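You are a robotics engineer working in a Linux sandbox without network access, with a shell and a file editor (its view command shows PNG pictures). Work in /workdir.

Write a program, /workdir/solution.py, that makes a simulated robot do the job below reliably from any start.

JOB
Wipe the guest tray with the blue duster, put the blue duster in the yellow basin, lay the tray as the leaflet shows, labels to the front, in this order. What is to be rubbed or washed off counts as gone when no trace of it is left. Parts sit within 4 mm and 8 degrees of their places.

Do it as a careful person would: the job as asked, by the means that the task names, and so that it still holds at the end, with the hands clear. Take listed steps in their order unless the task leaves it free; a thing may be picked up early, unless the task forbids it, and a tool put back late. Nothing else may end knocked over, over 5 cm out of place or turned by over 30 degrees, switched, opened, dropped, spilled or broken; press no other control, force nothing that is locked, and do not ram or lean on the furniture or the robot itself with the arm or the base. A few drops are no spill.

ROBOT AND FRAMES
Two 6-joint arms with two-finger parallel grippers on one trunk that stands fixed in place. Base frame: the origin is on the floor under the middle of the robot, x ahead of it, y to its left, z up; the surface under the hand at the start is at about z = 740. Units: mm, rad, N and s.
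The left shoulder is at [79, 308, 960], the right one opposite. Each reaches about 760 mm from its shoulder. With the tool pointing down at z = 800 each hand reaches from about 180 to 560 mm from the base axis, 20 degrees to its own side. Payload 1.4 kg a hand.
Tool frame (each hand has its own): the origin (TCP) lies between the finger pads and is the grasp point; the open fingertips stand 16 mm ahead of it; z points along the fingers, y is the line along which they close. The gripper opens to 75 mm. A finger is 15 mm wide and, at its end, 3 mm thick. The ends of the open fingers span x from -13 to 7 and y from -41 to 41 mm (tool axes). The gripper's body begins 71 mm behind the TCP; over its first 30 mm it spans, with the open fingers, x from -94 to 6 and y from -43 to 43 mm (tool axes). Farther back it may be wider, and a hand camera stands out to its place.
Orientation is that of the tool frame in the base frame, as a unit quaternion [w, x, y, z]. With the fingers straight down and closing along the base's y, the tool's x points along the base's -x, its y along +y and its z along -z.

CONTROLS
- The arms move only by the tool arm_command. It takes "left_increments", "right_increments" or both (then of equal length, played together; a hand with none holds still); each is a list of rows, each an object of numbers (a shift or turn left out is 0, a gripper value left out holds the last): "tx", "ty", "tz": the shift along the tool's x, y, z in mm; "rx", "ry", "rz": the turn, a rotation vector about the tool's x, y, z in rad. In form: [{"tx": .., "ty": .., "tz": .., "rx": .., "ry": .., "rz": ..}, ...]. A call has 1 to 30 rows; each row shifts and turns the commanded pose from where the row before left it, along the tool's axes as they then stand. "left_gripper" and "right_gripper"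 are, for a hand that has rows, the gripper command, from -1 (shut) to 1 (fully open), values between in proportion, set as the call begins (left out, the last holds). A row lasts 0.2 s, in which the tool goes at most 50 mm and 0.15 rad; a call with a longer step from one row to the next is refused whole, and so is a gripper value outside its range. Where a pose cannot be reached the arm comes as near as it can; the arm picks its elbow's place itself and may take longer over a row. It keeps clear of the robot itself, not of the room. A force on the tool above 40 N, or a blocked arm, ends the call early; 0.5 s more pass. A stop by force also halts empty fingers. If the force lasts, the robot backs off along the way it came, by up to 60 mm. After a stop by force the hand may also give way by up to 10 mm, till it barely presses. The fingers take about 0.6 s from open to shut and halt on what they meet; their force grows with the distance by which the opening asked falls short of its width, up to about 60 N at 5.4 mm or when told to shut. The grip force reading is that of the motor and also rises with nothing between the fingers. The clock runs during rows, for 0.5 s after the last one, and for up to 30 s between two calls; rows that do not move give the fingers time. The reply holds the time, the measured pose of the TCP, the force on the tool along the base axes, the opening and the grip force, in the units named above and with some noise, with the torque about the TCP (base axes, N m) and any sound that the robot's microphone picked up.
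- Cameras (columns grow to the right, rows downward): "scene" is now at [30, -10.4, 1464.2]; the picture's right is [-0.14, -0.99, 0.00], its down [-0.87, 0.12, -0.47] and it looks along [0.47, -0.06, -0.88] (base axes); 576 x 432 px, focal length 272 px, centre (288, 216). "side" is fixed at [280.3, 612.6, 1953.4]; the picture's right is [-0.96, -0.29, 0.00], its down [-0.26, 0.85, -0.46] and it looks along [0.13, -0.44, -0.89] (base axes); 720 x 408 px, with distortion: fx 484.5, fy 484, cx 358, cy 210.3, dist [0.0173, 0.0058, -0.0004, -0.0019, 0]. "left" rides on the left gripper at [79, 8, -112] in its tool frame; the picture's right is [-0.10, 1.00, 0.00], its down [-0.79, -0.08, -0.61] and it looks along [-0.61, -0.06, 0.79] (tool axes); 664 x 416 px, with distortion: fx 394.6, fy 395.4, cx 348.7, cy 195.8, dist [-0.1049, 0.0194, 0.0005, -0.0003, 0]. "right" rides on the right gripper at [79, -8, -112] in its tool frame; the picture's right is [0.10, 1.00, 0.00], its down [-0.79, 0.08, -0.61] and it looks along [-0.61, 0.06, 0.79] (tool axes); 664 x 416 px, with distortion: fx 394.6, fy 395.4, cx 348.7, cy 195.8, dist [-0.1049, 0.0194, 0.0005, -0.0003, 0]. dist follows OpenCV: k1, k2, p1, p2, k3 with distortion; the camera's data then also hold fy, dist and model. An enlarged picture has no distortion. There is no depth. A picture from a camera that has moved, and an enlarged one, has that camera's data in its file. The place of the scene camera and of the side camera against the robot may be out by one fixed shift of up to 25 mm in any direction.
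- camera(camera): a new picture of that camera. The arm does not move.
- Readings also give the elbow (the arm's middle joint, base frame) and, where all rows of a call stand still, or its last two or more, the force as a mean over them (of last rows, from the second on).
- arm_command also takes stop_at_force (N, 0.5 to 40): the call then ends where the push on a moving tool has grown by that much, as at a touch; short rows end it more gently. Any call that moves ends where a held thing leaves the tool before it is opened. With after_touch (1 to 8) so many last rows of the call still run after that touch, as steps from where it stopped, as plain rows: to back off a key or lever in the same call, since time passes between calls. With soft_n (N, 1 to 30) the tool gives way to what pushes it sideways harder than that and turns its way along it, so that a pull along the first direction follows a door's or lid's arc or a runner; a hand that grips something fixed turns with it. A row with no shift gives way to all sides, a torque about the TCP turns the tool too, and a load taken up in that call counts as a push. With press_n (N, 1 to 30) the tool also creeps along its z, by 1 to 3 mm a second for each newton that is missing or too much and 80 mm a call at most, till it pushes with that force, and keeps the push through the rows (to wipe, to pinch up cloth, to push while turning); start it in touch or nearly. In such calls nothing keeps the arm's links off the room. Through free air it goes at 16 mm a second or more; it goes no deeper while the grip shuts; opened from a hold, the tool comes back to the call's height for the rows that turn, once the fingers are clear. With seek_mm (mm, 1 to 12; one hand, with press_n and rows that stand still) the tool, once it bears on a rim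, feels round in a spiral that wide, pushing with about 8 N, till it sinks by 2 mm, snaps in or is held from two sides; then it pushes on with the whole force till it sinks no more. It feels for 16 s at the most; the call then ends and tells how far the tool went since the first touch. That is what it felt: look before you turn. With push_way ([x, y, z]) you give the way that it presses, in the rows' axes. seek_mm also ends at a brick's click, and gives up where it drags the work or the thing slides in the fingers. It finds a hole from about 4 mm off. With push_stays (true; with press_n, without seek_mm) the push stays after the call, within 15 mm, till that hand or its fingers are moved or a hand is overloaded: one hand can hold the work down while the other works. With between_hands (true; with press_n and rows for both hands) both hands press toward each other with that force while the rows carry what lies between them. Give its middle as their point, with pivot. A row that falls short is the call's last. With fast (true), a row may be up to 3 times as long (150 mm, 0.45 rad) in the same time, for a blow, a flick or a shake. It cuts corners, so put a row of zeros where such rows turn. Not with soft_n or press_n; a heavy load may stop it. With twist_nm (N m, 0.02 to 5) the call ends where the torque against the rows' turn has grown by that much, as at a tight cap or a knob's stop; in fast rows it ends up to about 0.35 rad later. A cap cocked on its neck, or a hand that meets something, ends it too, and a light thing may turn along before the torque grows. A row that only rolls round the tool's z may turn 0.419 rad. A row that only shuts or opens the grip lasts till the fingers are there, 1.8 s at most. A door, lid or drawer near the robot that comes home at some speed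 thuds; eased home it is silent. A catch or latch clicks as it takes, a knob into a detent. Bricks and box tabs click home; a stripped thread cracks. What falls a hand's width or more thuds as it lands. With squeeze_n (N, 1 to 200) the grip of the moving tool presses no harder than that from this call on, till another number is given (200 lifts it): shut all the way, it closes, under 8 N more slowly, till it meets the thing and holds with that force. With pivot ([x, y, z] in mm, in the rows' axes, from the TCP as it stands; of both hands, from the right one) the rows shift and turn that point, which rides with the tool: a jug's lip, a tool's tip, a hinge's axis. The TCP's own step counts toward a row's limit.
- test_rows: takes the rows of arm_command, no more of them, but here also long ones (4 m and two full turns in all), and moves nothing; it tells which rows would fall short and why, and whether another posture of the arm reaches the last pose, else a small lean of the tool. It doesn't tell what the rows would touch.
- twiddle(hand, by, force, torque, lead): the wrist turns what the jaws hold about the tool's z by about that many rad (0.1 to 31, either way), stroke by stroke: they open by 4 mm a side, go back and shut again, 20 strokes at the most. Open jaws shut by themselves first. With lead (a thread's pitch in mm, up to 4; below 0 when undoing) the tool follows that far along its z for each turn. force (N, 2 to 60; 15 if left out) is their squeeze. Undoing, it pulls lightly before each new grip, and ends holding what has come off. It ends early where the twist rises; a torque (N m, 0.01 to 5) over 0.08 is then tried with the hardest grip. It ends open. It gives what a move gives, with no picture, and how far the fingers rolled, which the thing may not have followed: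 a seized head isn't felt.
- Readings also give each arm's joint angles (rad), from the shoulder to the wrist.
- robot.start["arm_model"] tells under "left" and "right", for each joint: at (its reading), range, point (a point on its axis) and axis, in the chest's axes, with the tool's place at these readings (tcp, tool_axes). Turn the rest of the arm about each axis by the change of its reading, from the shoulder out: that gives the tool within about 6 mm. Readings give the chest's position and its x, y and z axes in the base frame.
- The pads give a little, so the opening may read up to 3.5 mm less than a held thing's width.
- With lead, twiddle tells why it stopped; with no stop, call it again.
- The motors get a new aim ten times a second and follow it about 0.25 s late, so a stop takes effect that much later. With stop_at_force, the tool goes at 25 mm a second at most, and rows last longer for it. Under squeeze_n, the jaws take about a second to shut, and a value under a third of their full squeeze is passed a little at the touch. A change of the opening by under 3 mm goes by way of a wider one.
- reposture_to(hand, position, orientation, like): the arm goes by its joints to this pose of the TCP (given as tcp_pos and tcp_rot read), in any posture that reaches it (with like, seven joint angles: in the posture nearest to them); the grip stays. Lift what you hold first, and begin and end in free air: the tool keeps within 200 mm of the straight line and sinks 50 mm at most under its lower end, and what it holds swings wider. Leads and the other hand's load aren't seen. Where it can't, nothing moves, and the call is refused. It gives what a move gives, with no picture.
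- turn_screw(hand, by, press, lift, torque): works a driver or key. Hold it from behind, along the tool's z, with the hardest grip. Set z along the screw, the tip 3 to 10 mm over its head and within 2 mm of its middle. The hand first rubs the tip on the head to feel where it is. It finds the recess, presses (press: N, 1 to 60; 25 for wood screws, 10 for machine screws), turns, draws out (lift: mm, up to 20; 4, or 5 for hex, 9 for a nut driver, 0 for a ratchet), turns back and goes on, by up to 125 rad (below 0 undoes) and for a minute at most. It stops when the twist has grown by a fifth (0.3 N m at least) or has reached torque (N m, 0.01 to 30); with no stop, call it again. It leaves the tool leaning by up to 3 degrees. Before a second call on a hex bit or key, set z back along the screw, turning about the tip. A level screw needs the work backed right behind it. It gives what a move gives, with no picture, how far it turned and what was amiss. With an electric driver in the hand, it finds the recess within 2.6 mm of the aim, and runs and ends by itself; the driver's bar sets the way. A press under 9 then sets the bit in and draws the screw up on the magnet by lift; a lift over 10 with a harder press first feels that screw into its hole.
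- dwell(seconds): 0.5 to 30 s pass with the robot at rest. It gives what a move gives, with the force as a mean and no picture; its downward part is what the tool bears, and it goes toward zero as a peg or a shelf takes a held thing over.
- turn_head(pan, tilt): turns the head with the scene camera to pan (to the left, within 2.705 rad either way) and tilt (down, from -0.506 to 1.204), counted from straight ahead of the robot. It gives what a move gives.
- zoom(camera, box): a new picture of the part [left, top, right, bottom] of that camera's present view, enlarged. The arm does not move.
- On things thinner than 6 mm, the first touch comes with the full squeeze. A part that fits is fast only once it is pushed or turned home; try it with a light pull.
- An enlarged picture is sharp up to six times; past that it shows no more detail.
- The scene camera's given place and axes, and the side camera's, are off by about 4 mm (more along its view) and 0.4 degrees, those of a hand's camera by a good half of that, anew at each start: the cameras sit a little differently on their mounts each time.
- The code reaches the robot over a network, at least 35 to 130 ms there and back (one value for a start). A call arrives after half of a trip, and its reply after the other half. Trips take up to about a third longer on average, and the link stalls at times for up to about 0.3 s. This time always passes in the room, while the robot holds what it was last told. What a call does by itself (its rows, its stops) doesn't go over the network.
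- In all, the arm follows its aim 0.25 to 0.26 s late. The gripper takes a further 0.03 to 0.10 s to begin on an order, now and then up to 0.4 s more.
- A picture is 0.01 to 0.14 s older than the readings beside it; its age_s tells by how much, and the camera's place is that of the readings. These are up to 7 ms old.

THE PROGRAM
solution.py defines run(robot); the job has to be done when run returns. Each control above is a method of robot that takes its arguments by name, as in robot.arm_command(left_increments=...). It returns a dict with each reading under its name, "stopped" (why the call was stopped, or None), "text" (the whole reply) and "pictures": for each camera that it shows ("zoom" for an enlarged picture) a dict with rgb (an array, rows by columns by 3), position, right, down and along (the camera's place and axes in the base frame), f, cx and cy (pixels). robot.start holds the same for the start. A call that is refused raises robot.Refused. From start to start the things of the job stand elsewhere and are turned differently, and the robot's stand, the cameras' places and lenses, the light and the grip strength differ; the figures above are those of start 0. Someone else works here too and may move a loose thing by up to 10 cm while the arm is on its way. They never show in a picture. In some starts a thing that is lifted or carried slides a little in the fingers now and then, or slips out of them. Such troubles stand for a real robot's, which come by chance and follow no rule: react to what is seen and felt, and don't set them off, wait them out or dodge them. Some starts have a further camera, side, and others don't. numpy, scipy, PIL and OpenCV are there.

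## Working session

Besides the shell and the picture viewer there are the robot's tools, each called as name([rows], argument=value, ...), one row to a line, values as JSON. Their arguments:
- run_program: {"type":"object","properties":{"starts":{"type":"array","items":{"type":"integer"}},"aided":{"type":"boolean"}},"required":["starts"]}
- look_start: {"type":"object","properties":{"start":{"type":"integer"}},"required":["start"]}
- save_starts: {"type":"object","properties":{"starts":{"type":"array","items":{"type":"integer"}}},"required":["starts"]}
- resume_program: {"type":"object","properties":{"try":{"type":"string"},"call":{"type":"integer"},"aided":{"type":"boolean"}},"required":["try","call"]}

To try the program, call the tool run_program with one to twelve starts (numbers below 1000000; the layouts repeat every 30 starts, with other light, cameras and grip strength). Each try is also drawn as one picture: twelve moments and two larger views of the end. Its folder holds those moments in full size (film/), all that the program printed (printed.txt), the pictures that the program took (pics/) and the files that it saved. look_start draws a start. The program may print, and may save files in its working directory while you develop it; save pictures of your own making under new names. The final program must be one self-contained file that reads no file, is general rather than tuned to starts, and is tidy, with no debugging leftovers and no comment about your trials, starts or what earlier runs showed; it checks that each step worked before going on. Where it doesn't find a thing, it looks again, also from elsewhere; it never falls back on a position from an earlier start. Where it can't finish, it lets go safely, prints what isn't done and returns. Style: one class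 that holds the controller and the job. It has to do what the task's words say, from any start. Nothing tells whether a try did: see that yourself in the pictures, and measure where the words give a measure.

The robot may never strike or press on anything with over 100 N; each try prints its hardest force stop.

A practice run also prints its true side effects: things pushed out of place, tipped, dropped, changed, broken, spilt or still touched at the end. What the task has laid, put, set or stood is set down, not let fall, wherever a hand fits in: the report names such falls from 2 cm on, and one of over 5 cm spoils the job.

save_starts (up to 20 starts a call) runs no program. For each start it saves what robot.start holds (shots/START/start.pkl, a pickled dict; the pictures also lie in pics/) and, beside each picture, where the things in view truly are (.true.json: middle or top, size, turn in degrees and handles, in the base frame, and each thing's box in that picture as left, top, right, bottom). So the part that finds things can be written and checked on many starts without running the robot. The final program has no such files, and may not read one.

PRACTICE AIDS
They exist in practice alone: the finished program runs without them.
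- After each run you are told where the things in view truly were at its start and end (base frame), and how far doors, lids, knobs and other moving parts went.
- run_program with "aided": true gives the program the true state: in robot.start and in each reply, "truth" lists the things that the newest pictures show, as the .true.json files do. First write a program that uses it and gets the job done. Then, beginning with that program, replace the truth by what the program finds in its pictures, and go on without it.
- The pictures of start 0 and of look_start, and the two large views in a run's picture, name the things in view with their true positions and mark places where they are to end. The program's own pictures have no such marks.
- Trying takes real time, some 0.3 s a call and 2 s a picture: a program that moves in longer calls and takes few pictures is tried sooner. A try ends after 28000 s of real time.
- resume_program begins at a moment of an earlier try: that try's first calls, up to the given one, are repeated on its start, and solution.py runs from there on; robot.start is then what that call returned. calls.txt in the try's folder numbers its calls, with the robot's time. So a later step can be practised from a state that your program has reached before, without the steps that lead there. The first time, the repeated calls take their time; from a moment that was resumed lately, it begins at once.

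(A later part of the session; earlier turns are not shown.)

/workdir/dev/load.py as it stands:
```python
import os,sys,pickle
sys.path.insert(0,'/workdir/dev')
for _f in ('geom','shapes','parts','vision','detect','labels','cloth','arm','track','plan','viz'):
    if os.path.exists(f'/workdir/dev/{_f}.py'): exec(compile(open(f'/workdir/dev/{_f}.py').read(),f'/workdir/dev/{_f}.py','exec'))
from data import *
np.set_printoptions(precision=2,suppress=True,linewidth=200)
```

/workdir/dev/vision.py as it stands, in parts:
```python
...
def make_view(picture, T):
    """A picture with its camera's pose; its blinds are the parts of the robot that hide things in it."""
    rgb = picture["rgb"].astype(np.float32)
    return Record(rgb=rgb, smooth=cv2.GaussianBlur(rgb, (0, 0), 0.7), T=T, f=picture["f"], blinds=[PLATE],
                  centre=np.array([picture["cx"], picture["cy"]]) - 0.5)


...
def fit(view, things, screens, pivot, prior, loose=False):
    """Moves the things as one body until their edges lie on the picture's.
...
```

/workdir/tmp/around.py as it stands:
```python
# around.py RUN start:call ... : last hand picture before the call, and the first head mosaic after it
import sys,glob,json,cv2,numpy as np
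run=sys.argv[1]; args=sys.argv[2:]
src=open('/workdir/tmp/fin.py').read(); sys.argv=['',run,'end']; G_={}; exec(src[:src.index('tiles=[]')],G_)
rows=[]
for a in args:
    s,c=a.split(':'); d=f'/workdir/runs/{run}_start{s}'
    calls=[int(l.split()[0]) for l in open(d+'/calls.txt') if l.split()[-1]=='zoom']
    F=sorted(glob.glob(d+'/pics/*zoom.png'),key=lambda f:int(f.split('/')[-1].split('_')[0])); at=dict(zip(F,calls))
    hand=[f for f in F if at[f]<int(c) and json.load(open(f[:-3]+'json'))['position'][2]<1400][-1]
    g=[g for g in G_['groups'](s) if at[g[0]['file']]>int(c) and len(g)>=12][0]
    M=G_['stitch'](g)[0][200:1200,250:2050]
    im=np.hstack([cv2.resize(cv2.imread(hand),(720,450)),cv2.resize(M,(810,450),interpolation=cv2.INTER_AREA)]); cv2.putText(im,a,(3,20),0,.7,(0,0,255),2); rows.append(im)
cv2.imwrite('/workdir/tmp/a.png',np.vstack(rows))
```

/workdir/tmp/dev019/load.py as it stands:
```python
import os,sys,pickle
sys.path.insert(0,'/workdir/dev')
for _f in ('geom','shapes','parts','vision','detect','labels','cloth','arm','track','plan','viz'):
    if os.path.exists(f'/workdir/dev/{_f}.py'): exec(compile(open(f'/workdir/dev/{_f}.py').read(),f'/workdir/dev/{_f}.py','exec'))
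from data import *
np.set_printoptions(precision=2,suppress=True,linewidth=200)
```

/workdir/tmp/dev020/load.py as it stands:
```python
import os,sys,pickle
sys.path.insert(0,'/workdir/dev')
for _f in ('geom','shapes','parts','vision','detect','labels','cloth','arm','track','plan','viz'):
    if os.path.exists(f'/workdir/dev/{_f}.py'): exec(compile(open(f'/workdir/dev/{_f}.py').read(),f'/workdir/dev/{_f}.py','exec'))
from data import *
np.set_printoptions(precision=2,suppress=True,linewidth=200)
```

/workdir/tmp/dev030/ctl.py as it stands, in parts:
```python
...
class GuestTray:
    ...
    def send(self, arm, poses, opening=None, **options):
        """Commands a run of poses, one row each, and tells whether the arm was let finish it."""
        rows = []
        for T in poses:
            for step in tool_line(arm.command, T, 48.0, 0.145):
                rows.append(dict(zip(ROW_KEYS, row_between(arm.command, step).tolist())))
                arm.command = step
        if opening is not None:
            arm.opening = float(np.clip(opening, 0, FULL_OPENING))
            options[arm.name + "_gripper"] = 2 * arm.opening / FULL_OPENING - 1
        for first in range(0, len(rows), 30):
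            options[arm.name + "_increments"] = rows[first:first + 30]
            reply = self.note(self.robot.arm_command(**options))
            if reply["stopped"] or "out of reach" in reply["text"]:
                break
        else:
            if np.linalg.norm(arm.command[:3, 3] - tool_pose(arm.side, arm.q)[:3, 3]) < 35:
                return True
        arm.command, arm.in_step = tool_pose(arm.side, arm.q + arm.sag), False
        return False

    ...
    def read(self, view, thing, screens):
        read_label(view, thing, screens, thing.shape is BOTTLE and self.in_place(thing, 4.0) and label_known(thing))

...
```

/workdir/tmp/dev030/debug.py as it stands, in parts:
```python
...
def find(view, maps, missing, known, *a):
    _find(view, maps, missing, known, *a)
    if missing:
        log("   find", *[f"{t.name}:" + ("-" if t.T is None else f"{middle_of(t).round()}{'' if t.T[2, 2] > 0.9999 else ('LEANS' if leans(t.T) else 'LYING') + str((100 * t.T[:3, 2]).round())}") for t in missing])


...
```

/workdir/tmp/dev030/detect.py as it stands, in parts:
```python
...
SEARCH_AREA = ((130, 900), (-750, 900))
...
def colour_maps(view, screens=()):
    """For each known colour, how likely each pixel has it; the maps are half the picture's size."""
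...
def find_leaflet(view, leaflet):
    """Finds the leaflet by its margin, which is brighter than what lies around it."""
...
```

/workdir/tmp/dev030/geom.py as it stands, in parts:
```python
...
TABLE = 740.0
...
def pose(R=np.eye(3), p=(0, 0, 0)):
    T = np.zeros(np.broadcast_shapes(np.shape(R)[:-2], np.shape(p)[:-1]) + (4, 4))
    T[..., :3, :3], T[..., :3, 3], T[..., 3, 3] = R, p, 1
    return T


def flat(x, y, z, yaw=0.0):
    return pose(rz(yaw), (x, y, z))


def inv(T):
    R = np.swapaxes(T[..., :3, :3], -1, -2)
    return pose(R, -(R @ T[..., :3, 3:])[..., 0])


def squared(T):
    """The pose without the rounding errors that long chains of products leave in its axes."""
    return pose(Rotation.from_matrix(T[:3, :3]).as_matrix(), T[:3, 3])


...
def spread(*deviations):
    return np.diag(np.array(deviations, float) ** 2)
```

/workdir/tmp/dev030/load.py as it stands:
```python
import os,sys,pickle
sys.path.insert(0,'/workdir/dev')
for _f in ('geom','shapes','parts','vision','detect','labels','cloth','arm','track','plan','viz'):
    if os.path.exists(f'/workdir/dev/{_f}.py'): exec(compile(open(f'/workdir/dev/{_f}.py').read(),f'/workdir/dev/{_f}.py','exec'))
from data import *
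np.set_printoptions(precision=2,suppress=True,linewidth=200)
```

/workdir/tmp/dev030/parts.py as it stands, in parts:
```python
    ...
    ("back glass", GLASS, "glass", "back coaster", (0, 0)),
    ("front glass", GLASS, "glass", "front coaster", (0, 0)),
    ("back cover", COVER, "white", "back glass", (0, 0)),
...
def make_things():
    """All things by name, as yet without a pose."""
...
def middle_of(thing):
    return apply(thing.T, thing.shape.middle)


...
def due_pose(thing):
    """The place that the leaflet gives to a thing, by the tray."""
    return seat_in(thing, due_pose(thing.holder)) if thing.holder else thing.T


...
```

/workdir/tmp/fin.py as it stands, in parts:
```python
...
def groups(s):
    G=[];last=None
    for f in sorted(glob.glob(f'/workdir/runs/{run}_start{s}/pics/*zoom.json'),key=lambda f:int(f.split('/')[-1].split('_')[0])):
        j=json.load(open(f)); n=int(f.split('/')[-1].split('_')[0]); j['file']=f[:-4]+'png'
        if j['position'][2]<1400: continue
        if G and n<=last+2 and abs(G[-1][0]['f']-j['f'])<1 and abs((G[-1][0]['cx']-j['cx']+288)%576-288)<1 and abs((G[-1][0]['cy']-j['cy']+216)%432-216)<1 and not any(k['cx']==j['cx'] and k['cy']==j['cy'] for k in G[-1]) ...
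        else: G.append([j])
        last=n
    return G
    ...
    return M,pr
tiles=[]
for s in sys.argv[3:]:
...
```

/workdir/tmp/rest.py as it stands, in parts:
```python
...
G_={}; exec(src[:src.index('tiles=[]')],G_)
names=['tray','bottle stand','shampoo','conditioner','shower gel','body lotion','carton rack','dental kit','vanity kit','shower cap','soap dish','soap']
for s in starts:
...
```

View /workdir/runs/031_start136/film.png

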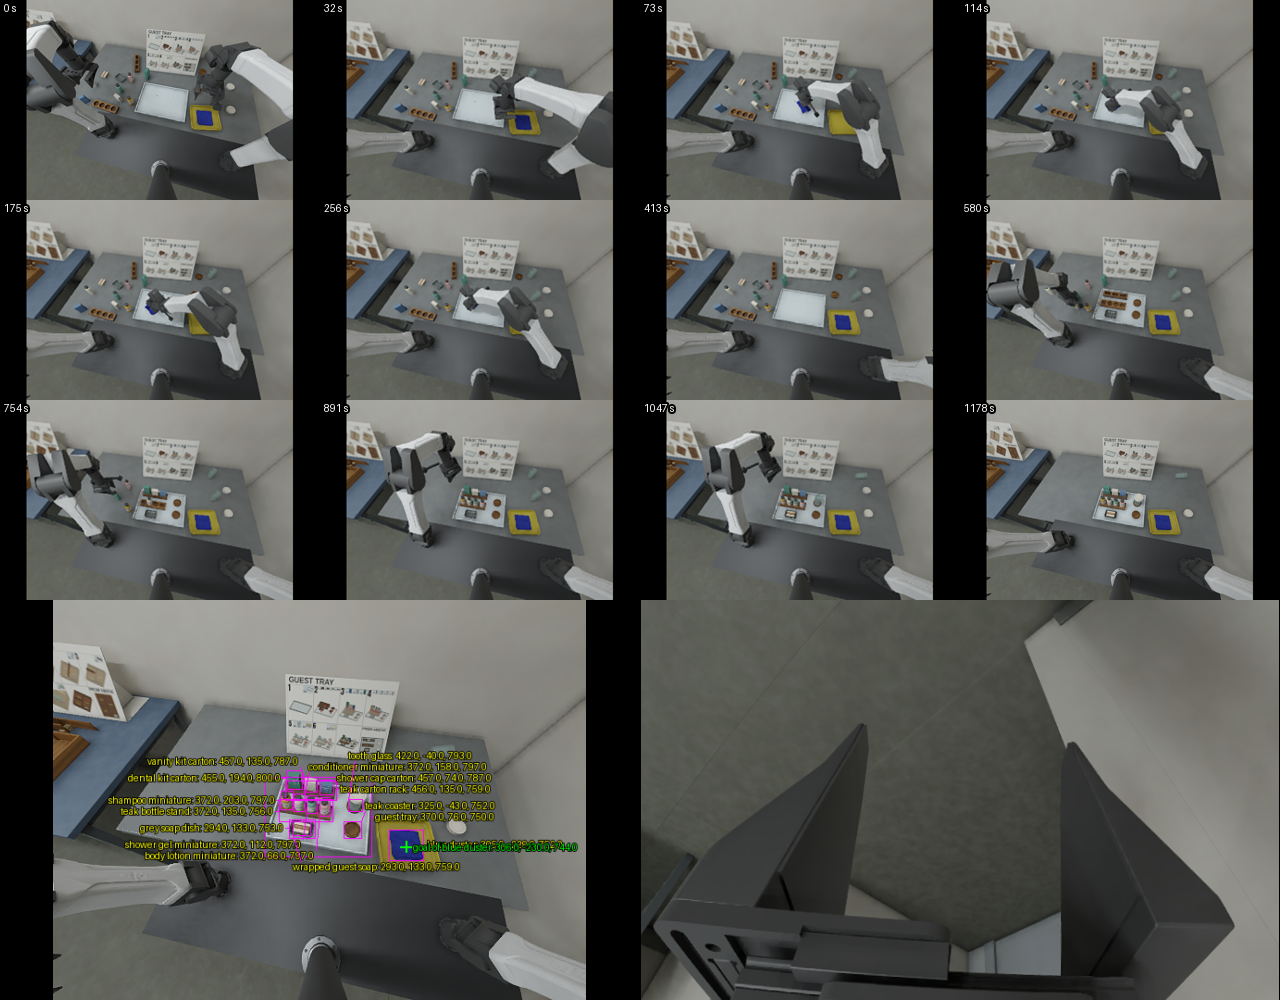

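View /workdir/tmp/a.png

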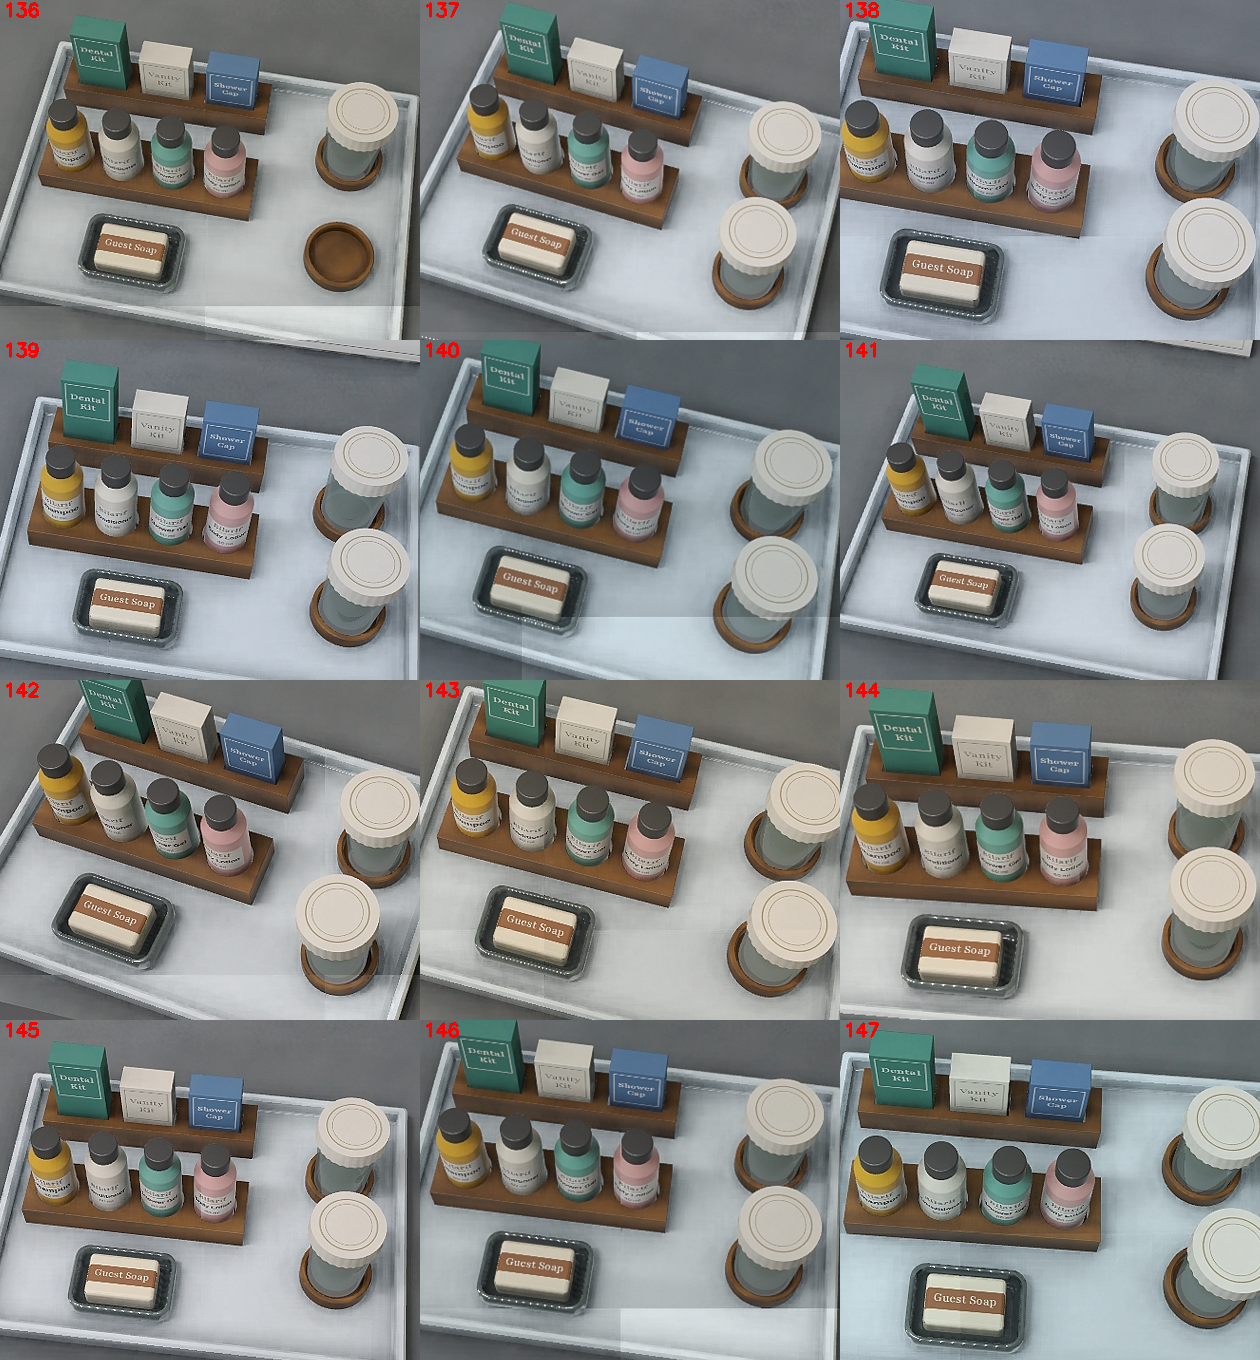

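```bash
cd /workdir; python3 tmp/around.py 031 136:410 136:583 136:700; cp tmp/a.png tmp/d.png; python3 tmp/around.py 031 141:177 141:548 142:203; sed -n 570,720p runs/031_start136/calls.txt | sed 's/ s / /;s/arm_command/A/;s/zoom/z/' | tr '\n' '|'; echo; ./py ../tmp/rest.py 031 $(seq 137 147)
```

```text
570 991.3 A|571 992.4 A|572 993.6 A|573 993.7 z|574 998.4 A|575 998.4 z|576 1000.5 A|577 1000.5 z|578 1001.9 A|579 1002.9 A|580 1003.9 A|581 1006.4 A|582 1008.9 A|583 1011.0 dwell|584 1011.7 reposture_to|585 1017.9 A|586 1018.0 z|587 1018.0 z|588 1018.1 z|589 1018.1 z|590 1018.2 z|591 1018.2 z|592 1018.3 z|593 1018.4 z|594 1018.4 z|595 1018.5 z|596 1018.5 z|597 1018.6 z|598 1025.1 reposture_to|599 1031.5 A|600 1031.5 z|601 1037.3 A|602 1037.3 z|603 1037.4 z|604 1037.4 z|605 1037.5 z|606 1037.6 z|607 1037.6 z|608 1037.7 z|609 1037.7 z|610 1037.8 z|611 1037.8 z|612 1037.9 z|613 1038.0 z|614 1040.3 reposture_to|615 1046.9 A|616 1049.1 A|617 1049.1 z|618 1059.9 A|619 1060.8 A|620 1061.6 reposture_to|621 1068.0 A|622 1068.0 z|623 1073.8 A|624 1073.8 z|625 1073.9 z|626 1073.9 z|627 1074.0 z|628 1074.0 z|629 1074.1 z|630 1074.1 z|631 1074.2 z|632 1074.3 z|633 1074.3 z|634 1074.4 z|635 1074.4 z|636 1081.0 reposture_to|637 1087.4 A|638 1087.5 z|639 1093.1 A|640 1093.2 z|641 1093.2 z|642 1093.3 z|643 1093.3 z|644 1093.4 z|645 1093.5 z|646 1093.5 z|647 1093.6 z|648 1093.7 z|649 1093.7 z|650 1093.8 z|651 1093.8 z|652 1100.1 reposture_to|653 1106.5 A|654 1106.5 z|655 1112.2 A|656 1112.3 z|657 1112.3 z|658 1112.4 z|659 1112.5 z|660 1112.5 z|661 1112.6 z|662 1112.6 z|663 1112.7 z|664 1112.8 z|665 1112.8 z|666 1112.9 z|667 1112.9 z|668 1119.5 reposture_to|669 1125.8 A|670 1126.1 z|671 1131.8 A|672 1131.8 z|673 1131.9 z|674 1131.9 z|675 1132.0 z|676 1132.0 z|677 1132.1 z|678 1132.2 z|679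 1132.2 z|680 1132.3 z|681 1132.3 z|682 1132.4 z|683 1132.5 z|684 1134.7 reposture_to|685 1140.5 A|686 1140.6 z|687 1145.4 A|688 1145.5 z|689 1146.7 A|690 1148.7 A|691 1153.3 A|692 1153.3 z|693 1155.1 A|694 1155.1 z|695 1156.2 A|696 1157.2 A|697 1158.0 A|698 1161.5 A|699 1162.5 A|700 1164.0 A|701 1164.1 z|702 1165.2 A|703 1168.8 A|704 1168.9 z|705 1170.1 A|706 1171.1 A|707 1171.2 z|708 1177.5 A|709 1177.5 z|710 1177.6 z|711 1177.6 z|712 1177.7 z|713 1177.7 z|714 1177.8 z|715 1177.9 z|716 1177.9 z|717 1178.0 z|718 1178.0 z|719 1178.1 z|720 1178.2 z|
137 cal 0.73 yaw -94.1 back coaster 2.4 (0.78) | front coaster 2.1 (0.85) | back cover 1.3 (0.74) | front cover 1.0 (0.72) | listed worst 2.1 shower gel
138 cal 0.72 yaw -91.6 back coaster 2.0 (0.83) | front coaster 2.1 (0.81) | back cover 1.6 (0.74) | front cover 1.7 (0.80) | listed worst 1.8 shower cap
139 cal 0.71 yaw -89.9 back coaster 2.1 (0.84) | front coaster 1.5 (0.87) | back cover 2.0 (0.76) | front cover 3.3 (0.79) | listed worst 2.6 dental kit
140 cal 0.71 yaw -100.8 back coaster 1.4 (0.83) | front coaster 0.6 (0.83) | back cover 0.7 (0.73) | front cover 1.0 (0.77) | listed worst 2.2 dental kit
141 cal 0.75 yaw -89.9 back coaster 1.1 (0.80) | front coaster 0.8 (0.82) | back cover 1.6 (0.75) | front cover 2.5 (0.75) | listed worst 1.1 vanity kit
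142 cal 0.77 yaw -96.0 back coaster 2.0 (0.82) | front coaster 2.0 (0.76) | back cover 1.0 (0.73) | front cover 1.4 (0.75) | listed worst 2.5 dental kit
143 cal 0.78 yaw -97.0 back coaster 2.1 (0.86) | front coaster 0.3 (0.84) | back cover 0.3 (0.78) | front cover 2.6 (0.82) | listed worst 2.6 dental kit
144 cal 0.75 yaw -85.0 back coaster 0.9 (0.71) | front coaster 0.7 (0.86) | back cover 2.0 (0.73) | front cover 1.4 (0.76) | listed worst 2.3 shower cap
145 cal 0.75 yaw -90.0 back coaster 1.7 (0.84) | front coaster 0.6 (0.81) | back cover 2.7 (0.78) | front cover 2.1 (0.80) | listed worst 1.8 body lotion
146 cal 0.75 yaw -90.0 back coaster 0.9 (0.78) | front coaster 1.2 (0.77) | back cover 1.7 (0.73) | front cover 1.3 (0.77) | listed worst 1.5 dental kit
147 cal 0.78 yaw -92.1 back coaster 1.1 (0.89) | front coaster 1.0 (0.84) | back cover 1.6 (0.78) | front cover 1.7 (0.81) | listed worst 2.6 body lotion
```

View /workdir/tmp/d.png

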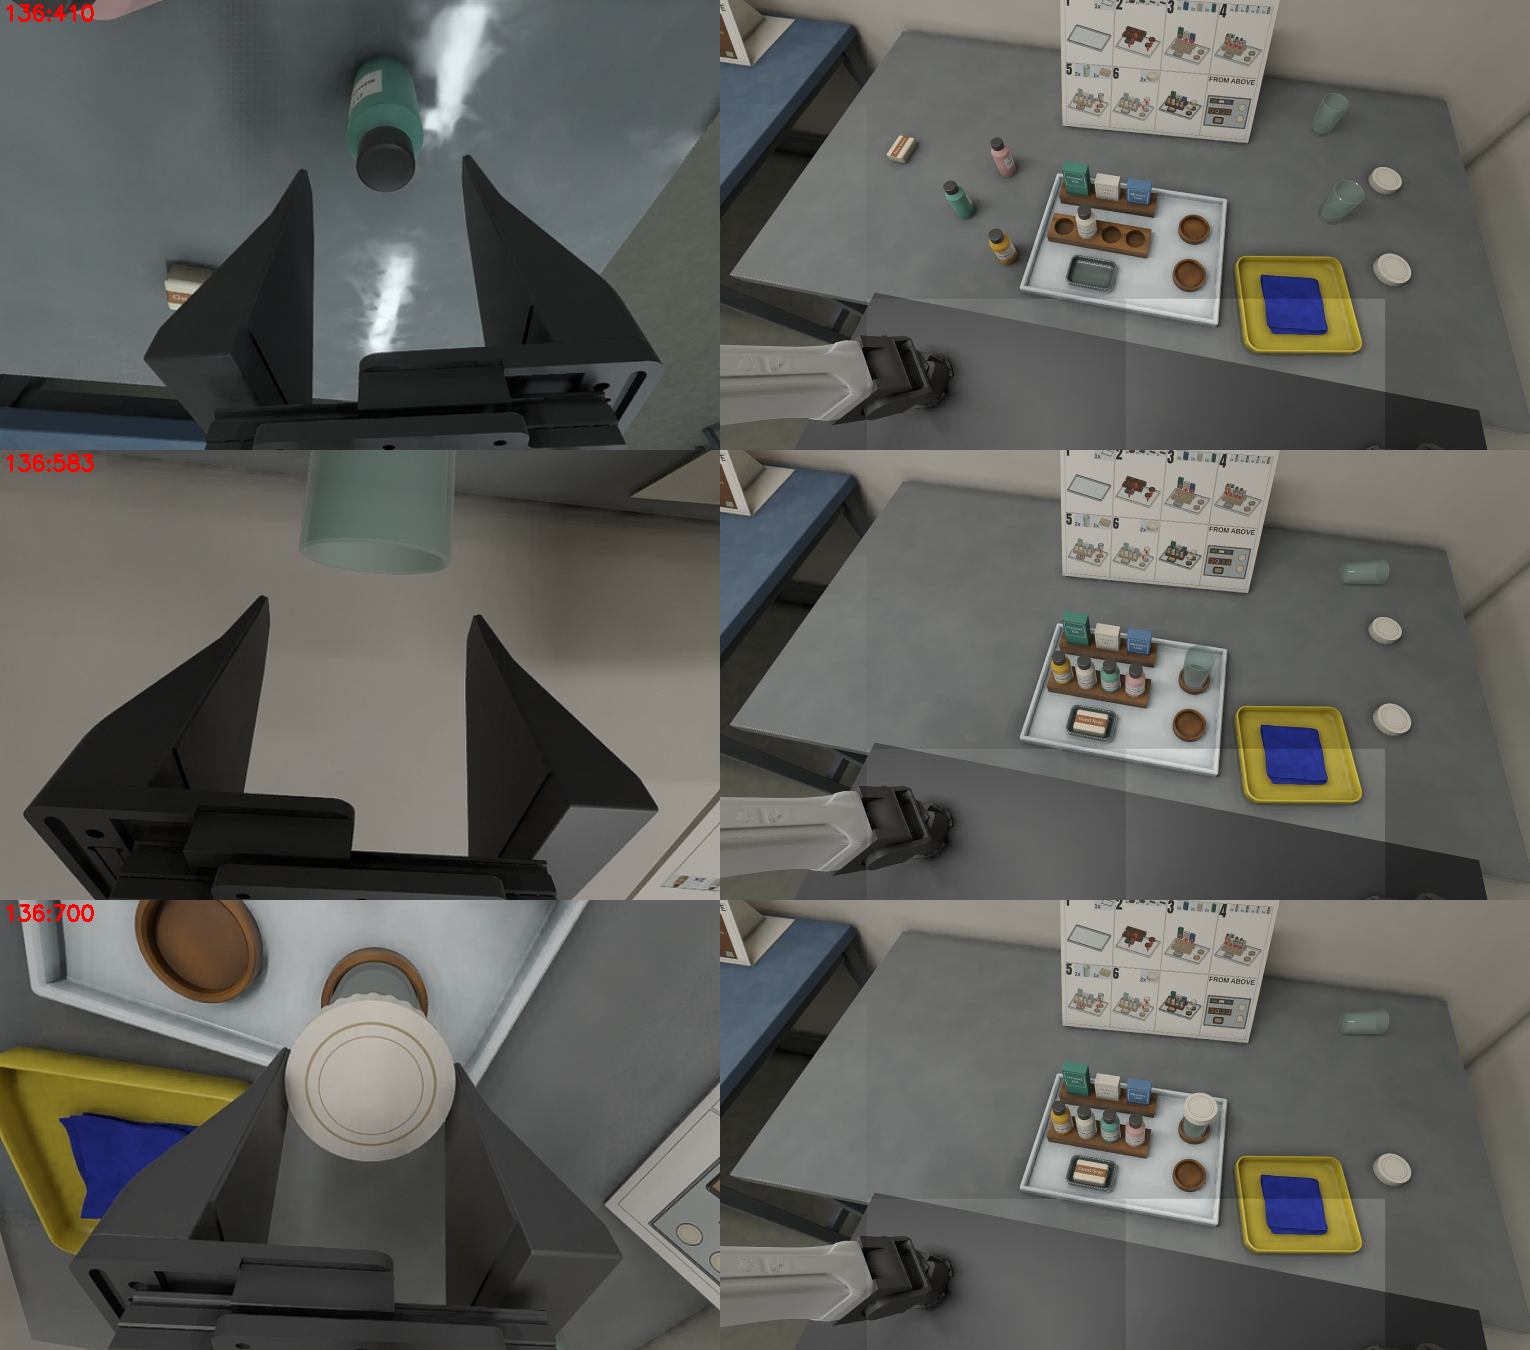

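View /workdir/tmp/a.png

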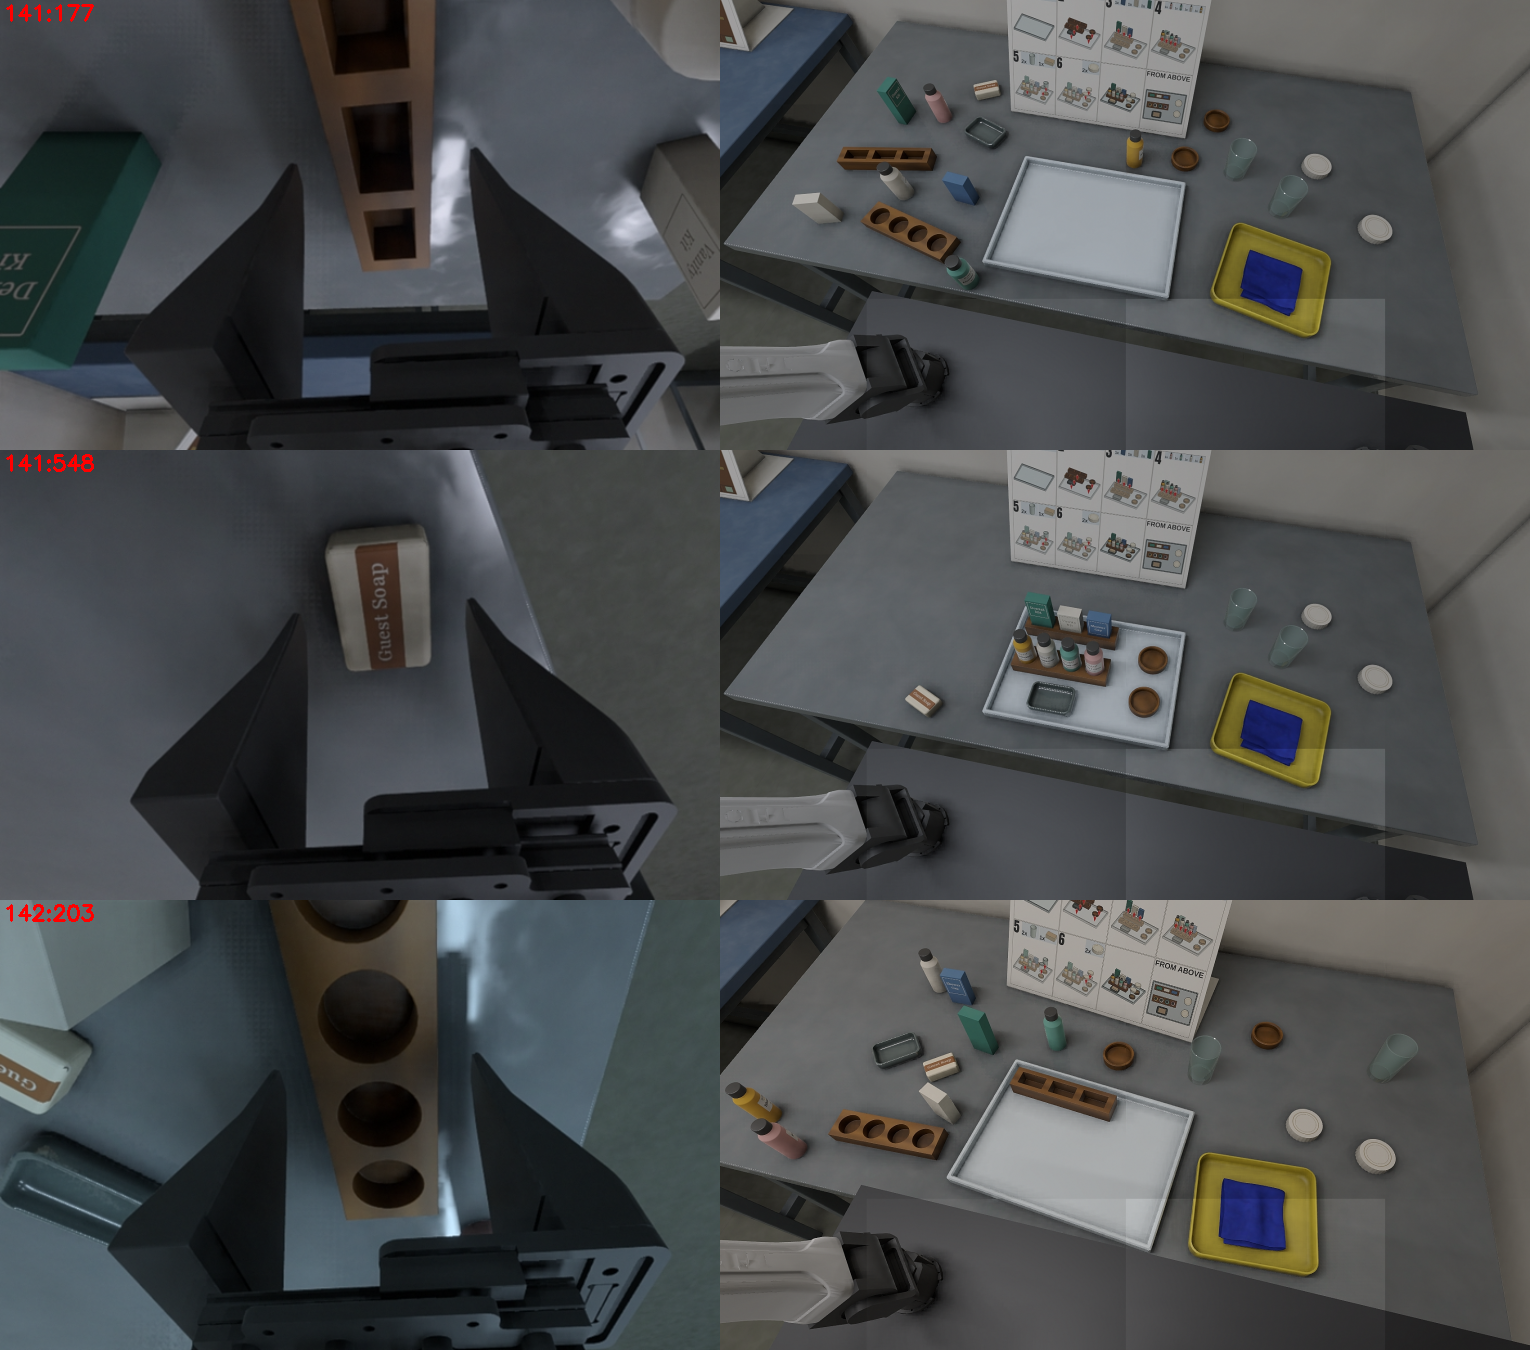

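```bash
cd /workdir; sed -n '/^def plan_hook/,/^def plan_nudge/p' dev/plan.py; grep -n "^def " dev/plan.py; sed -n '/^def plan_borrow/,/^def /p;/^def plan_move/,/^def /p;/^def pick_options/,/^def /p' dev/plan.py; sed -n 1,75p dev/arm.py
```

```text
def plan_hook(arm, thing, obstacles, load=None):
    """A move that reaches behind or into a thing and drags it nearer, with the shut fingers or a load."""
    if load is None:
        end, width = hand_points(0.0)[HAND_SPHERES[:, 2] > -15], 0.0
        tilts, spins = np.arange(0.2, 0.95, 0.12), np.arange(-1.6, 1.7, 0.8)
    else:
        end, width = apply(load.grip, load.shape.skin[::2, :3]), load.width
        tilts, spins = np.arange(0.5, 1.15, 0.08), [0]
    for way in free_ways(arm, thing, obstacles):
        moves = []
        for R in (rz(np.arctan2(-way[1], -way[0])) @ ry(np.pi - tilt) @ rz(spin) for tilt in tilts for spin in spins):
            points = end @ R.T
            over_middle = np.r_[middle_of(thing)[:2], TABLE + 9] - points[points[:, 2].argmin()]
            places = over_middle - np.outer(range(0, 120, 5), unit(way))
            place = places[np.argmax(clearance(places[:, None] + points, 2.0, [thing]) > 0)]
            tools = pose(R, place + np.linspace(0, 1, 5)[:, None] * way)
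            cost = reach_costs(arm, tools, 30.0).max()
            if np.isfinite(cost) and clearance(apply(tools, end), 0.0, obstacles).min() > 8:
                cost += room_costs(arm, tools, np.full(5, width), ((0, 0),), obstacles, [], least=3.0)[0].max()
                if np.isfinite(cost):
                    moves.append(Record(arm=arm, tool=tools[0], way=way, cost=cost, kind="hook"))
        if moves:
            return cheapest(moves)
    return None


def plan_borrow(arm, thing, helper, obstacles):
    """A move that takes a long part in such a way that the arm can hook a far thing with it."""
    picks = pick_options(arm, helper, obstacles + [thing])
    for k in np.argsort(picks.costs + apply(picks.grips, [0, 0, 0])[:, 2] / -20)[:24:2]:
        if plan_hook(arm, thing, obstacles, Record(shape=helper.shape, grip=picks.grips[k], width=picks.widths[k])):
            return move_with(arm, picks, k, kind="borrow")
    return None


def plan_nudge(arms, thing, targets, obstacles):
17:def clearance(points, radii, obstacles):
29:def grasps(thing):
41:def strained(arm, tools, widths, costs):
56:def balk_costs(arm, tools):
62:def reach_costs(arm, tools, rise, least=0.02):
71:def room_costs(arm, tools, widths, margins, obstacles, thing, ample=14.0, least=1.0):
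95:def sight_costs(arm, tools, point, obstacles):
101:def low_things(obstacles):
105:def hover_height(T, shape, obstacles):
112:def pick_options(arm, thing, obstacles, askew=False):
138:def move_with(arm, picks, k, **more):
143:def best_place(arm, shape, picks, targets, obstacles, final):
173:def entry(lead, side, depth):
180:def entries(arm, target, depth, obstacles):
193:def cheapest(moves):
197:def towards(arm, places):
202:def radius_from(arm, places):
206:def nearest(arms, place):
210:def places_within(region, margin, step):
216:def free_spots(giver, taker, shape, obstacles, region):
232:def stages_at(spot, shape, rest, obstacles):
240:def plan_lay(options, shape, targets, obstacles):
244:def onward_cost(arms, spot, staged, targets, obstacles):
257:def plan_aside(arms, giver, picks, thing, targets, obstacles, region, rival=np.inf):
282:def plan_move(arms, thing, targets, obstacles, region, ready=True):
299:def free_ways(arm, thing, obstacles):
309:def plan_hook(arm, thing, obstacles, load=None):
335:def plan_borrow(arm, thing, helper, obstacles):
344:def plan_nudge(arms, thing, targets, obstacles):
353:def viewpoint(arm, point, obstacles, tool=None, outlooks=(380 * UP,)):
382:def plan_rub(arm, places, obstacles):
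396:def moving_spheres(arm, q):
406:def underside(arm, q):
411:def reachable_part(arm, tools, least_elbow=JOINT_LOW[2] - 0.03):
417:def raised(arm, path, level=CLEAR_HEIGHT):
426:def ascent(arm, q, level=CLEAR_HEIGHT):
435:def route(arm, start, goal, obstacles):
453:def paced(side, path, speed):
466:def aims_for(arm, path):
def pick_options(arm, thing, obstacles, askew=False):
    """The best grasps, square or askew, that this arm can take a thing with."""
    tools, widths, costs = grasps(thing)
    square = tools
    if askew and len(tools):
        tools, square, widths, costs = strained(arm, tools, widths, costs)
    tips = apply(tools, hand_points(widths + 8)[:, HAND_SPHERES[:, 2] > 0])[..., 2].min(1) - 1.5
    rise = np.maximum(lowest(thing.shape, thing.T) + np.where(widths < 10, 7.0, 3.5) - tips, 0)
    tools, square = shifted(tools, rise[:, None] * UP), shifted(square, rise[:, None] * UP)
    costs = np.where(rise < 10, costs + rise / 6, np.inf)
    costs += reach_costs(arm, tools, 40.0)
    close = np.flatnonzero(np.isfinite(costs) & (tools[:, 0, 3] < 260))
    costs[close[body_gap(arm.side, readings_for(arm, tools[close]), widths[close] + 8) < -2]] = np.inf
    order = np.argsort(costs)[:np.isfinite(costs).sum()]
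    openings, itself = np.zeros(len(costs)), [] if thing.shape is DUSTER else [thing]
    for batch in np.array_split(order, len(order) // 500 + 1)[:6]:
        tight, openings[batch] = room_costs(arm, tools[batch], widths[batch], ((8, 2), (14, 0.5), (24, 0)),
                                            obstacles, itself)
        costs[batch] += tight
        chosen = np.flatnonzero(np.isfinite(costs) & (openings > 0))
        if len(chosen) > 150:
            break
    return Record(tools=tools[chosen], grips=inv(square[chosen]) @ thing.T, widths=widths[chosen],
                  openings=openings[chosen], costs=costs[chosen], leeway=0.0, deep=leans(thing.T))


def move_with(arm, picks, k, **more):
def plan_move(arms, thing, targets, obstacles, region, ready=True):
    """The next move of a standing thing towards one of the targets; if it is not ready for them, aside."""
    for askew in (False, True):
        options = [(arm, pick_options(arm, thing, obstacles, askew)) for arm in arms]
        giver, picks = min(options, key=lambda option: option[1].costs.min(initial=np.inf))
        easiest = picks.costs.min(initial=np.inf)
        if easiest > 5 and not askew and (move := plan_hook(nearest(arms, middle_of(thing)), thing, obstacles)):
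            return move
        direct = plan_lay(options, thing.shape, targets, obstacles) if ready and not askew else None
        rival = direct.cost if direct else np.inf
        if rival < easiest + REGRASP_COST + 1:
            return direct
        if len(picks.costs):
            return plan_aside(arms, giver, picks, thing, targets, obstacles, region, rival) or direct
    return None


def free_ways(arm, thing, obstacles):
def plan_borrow(arm, thing, helper, obstacles):
    """A move that takes a long part in such a way that the arm can hook a far thing with it."""
    picks = pick_options(arm, helper, obstacles + [thing])
    for k in np.argsort(picks.costs + apply(picks.grips, [0, 0, 0])[:, 2] / -20)[:24:2]:
        if plan_hook(arm, thing, obstacles, Record(shape=helper.shape, grip=picks.grips[k], width=picks.widths[k])):
            return move_with(arm, picks, k, kind="borrow")
    return None


def plan_nudge(arms, thing, targets, obstacles):


# ---------------------------------------------------------------- the arms
# Joints, from the shoulder out: swing, lift, elbow, wrist pitch, wrist roll, spin. The elbow is
# kept bent, since a nearly straight arm follows its commands poorly.

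SIDES = {"left": 1.0, "right": -1.0}
JOINT_AXES = (2, 1, 1, 1, 0, 2)
LINKS = np.array([[20, 0, 0], [0, 0, 264], [-60, 0, 245], [0, 0, 74], [0, 0, 0], [44, 0, 166.3]])
JOINT_LOW = np.array([-2.55, -1.53, 0.58, -1.536, -1.53, -2.059])
JOINT_HIGH = np.array([2.55, 2.05, 3.05, 1.536, 1.53, 2.059])
FRICTION = np.array([4.5, 15.5, 6.5, 7.5, 9.3, 6.3]) / 1000
SAG = np.array([0.0, -1.3, -2.6, 0.0, 0.0, 0.0]) / 1000
SCATTER = np.array([1.8, 3.5, 4.5, 3.5, 2.2, 2.6]) / 1000
BACKLASH = np.array([2.4, 0.9, 0.4, 0.8, 1.5, 1.0]) / 1000
FULL_OPENING = 75.0


def chain(side, q):
    """Points on the joints' axes, the axes and the tool's pose, for one or many sets of angles."""
    R, p = np.eye(3), np.array([60, 300 * side, 960]) + np.zeros(q.shape[:-1] + (3,))
    points, axes = [], []
    for k, (axis, link) in enumerate(zip(JOINT_AXES, LINKS)):
        R = R @ about(axis, q[..., k])
        points.append(p)
        axes.append(R[..., axis])
        p = p + R @ link
    return np.stack(points, -2), np.stack(axes, -2), pose(R, p)


def tool_pose(side, q):
    return chain(side, q)[2]


def bending(q):
    """How far the joints give under the arm's weight, beyond what their readings show."""
    upper, fore, wrist = np.moveaxis(np.cumsum(q[..., 1:4], -1), -1, 0)
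    loads = np.stack([np.sin(upper), np.sin(fore - 0.24), np.sin(wrist), np.sin(q[..., 4]) * np.cos(wrist)], -1)
    return loads @ np.array([[0, 6.4, 0, 0, 0, 0], [0, 3.9, 2.4, 0, 0, 0], [0, 1.4, 0.9, 12.2, 0, 0],
                             [0, 0, 0, 0, 11.1, 0]]) / 1000


def joint_rates(side, q, point):
    """How a point that rides on the tool shifts and turns with each joint."""
    points, axes, _ = chain(side, q)
    return np.c_[np.cross(axes, point - points), axes].T


def solve_joints(side, T, least_elbow=None):
    """Joint angles for one or many tool poses; not a number where the arm is too short.

    Given a least angle for the elbow, the arm falls short of a pose rather than stretch beyond it.
    """
    wrist = T[..., :3, 3] - T[..., :3, :3] @ LINKS[5] - [60, 300 * side, 960]
    swing = np.arctan2(wrist[..., 1], wrist[..., 0])
    M = rz(-swing) @ T[..., :3, :3]
    pitch = np.arctan2(M[..., 0, 2], M[..., 2, 2]) % (2 * np.pi)
    out = np.hypot(wrist[..., 0], wrist[..., 1]) - LINKS[0, 0] - LINKS[3, 2] * np.sin(pitch)
    up = wrist[..., 2] - LINKS[3, 2] * np.cos(pitch)
    upper, fore = np.linalg.norm(LINKS[1:3], axis=1)
    cosine = (out ** 2 + up ** 2 - upper ** 2 - fore ** 2) / (2 * upper * fore)
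    crook = np.arctan2(-LINKS[2, 0], LINKS[2, 2])
    if least_elbow is not None:
        cosine = np.minimum(cosine, np.cos(least_elbow - crook))
    bend = np.arccos(np.where(np.abs(cosine) < 1, cosine, np.nan))
    lift = np.arctan2(out, up) - np.arctan2(fore * np.sin(bend), upper + fore * cosine)
    elbow = bend + crook
    return np.stack([swing, lift, elbow, pitch - lift - elbow, -np.arcsin(M[..., 1, 2].clip(-1, 1)),
                     np.arctan2(M[..., 1, 0], M[..., 1, 1])], -1)


def joint_room(q):
    """How far the angles stay from the nearest limit."""
    return np.nan_to_num(np.minimum(q - JOINT_LOW, JOINT_HIGH - q).min(-1), nan=-1.0)
```

```bash
cd /workdir; cat > tmp/w136.py <<'E'
from load import *
import glob,json
run='031'; s='136'
src=open('/workdir/tmp/fin.py').read(); sys.argv=['',run,'end']
G_={}; exec(src[:src.index('tiles=[]')],G_)
names=['tray','bottle stand','shampoo','conditioner','shower gel','body lotion','carton rack','dental kit','vanity kit','shower cap','soap dish','soap']
g=[g for g in G_['groups'](s) if len(g)>=12][-2]; M,_=G_['stitch'](g); j=dict(g[0],rgb=M[:,:,::-1].copy())
T=pose(np.array([j['right'],j['down'],j['along']]).T,np.array(j['position'])-[0,0,18]); v=make_view(j,squared(T))
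W=make_things(); r=np.array([[float(x) for x in y.split()] for y in G_['D'][int(s)].split(';')])
W['tray'].T=flat(*r[0,:2],TABLE,np.radians(r[0,2]))
for t in W.values():
    if t.holder: t.T=due_pose(t)
for n,q in zip(names[1:],r[1:]): W[n].T=flat(*q[:2],W[n].T[2,3],np.radians(q[2]))
miss=[W[n] for n in ('front glass','front cover','back cover')]
for t in miss: t.T=None
W['basin'].T=flat(306,-230,TABLE,np.radians(-80))
al=[t for t in W.values() if t.T is not None]; kn=[W[n] for n in names]
for p in ((10,10,10,.01,.01,.01),(3,3,5,.01,.01,.005),(2,2,3,.005,.005,.005)):
    res=fit(v,kn,al+v.blinds,W['tray'].T[:3,3],spread(*p)); v.T=inv(res.motion)@v.T
find_leaflet(v,W['leaflet']); al.append(W['leaflet'])
W['front glass'].lost_at=[np.array([770,-340,790.])]
find(v,colour_maps(v,al+v.blinds),miss,al,SEARCH_AREA)
for t in miss+[W['leaflet']]: print(t.name,None if t.T is None else (middle_of(t),t.T[:3,2]))
pickle.dump({k:t.T for k,t in W.items()},open('/workdir/tmp/w136.pkl','wb'))
E
./py ../tmp/w136.py; cat tmp/sim.py; grep -h -o '"name": "tooth glass"[^}]*' shots/16/pics/*.true.json | head -3
```

```text
front glass (array([ 751.99, -382.18,  766.29]), array([ 0.23, -0.97,  0.  ]))
front cover (array([ 613.93, -423.54,  747.9 ]), array([-0.,  0.,  1.]))
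back cover (array([ 407.57, -412.  ,  747.9 ]), array([-0.,  0.,  1.]))
leaflet (array([735.4 ,  77.17, 870.35]), array([-0.,  0.,  1.]))
from views import *
def arms_at(m=None,side=None):
    st=pickle.load(open('/workdir/shots/0/start.pkl','rb')); A=[make_arm(n,st) for n in SIDES]
    for a in A:
        a.q=PARKED*[a.side,1,1,1,1,1]
        if m is not None and a.name==side: a.q=m['q']; a.gap=m['gap']
    return A
def world(run,s,k):
    f=glob.glob(f'/workdir/runs/{run}_start{s}/v{k:03d}*.jpg')[0]; v,W,m,st=load_view(f)
    m2=pickle.load(open(sorted(glob.glob(f'/workdir/runs/{run}_start{s}/v002*.pkl'))[0],'rb'))
    O=[apply(T,W[n].shape.skin[:,:3]) for n,T in m2['things'].items() if T is not None and n!='leaflet']
    return v,W,m,st,ConvexHull(np.vstack(O)[:,:2]).equations,arms_at(m,os.path.basename(f).split('_')[1])
def fmt(v): return None if v is None else f"<{v.kind} {v.arm.name} cost {v.cost:.1f} w{v.width:.0f} op{v.opening:.0f}/{v.release:.0f} drop {v.drop} tilt{np.degrees(np.arccos(np.clip(-v.tool[2, 2], -1, 1))):.0f} q{readings_for(v.arm,v.tool).round(2)} to {v.target[:3, 3].round()}>"
"name": "tooth glass", "centre": [513.0, -307.0, 783.0], "size": [54.0, 53.0, 85.0], "yaw": -56.0, "tilt": 0, "foot_top_z": [740.0, 825.0]
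"name": "tooth glass", "centre": [513.0, -307.0, 783.0], "size": [54.0, 53.0, 85.0], "yaw": -56.0, "tilt": 0, "foot_top_z": [740.0, 825.0], "box": [435, 212, 445, 273]
"name": "tooth glass", "centre": [513.0, -307.0, 783.0], "size": [54.0, 53.0, 85.0], "yaw": -56.0, "tilt": 0, "foot_top_z": [740.0, 825.0], "box": [417, 155, 450, 186]
```

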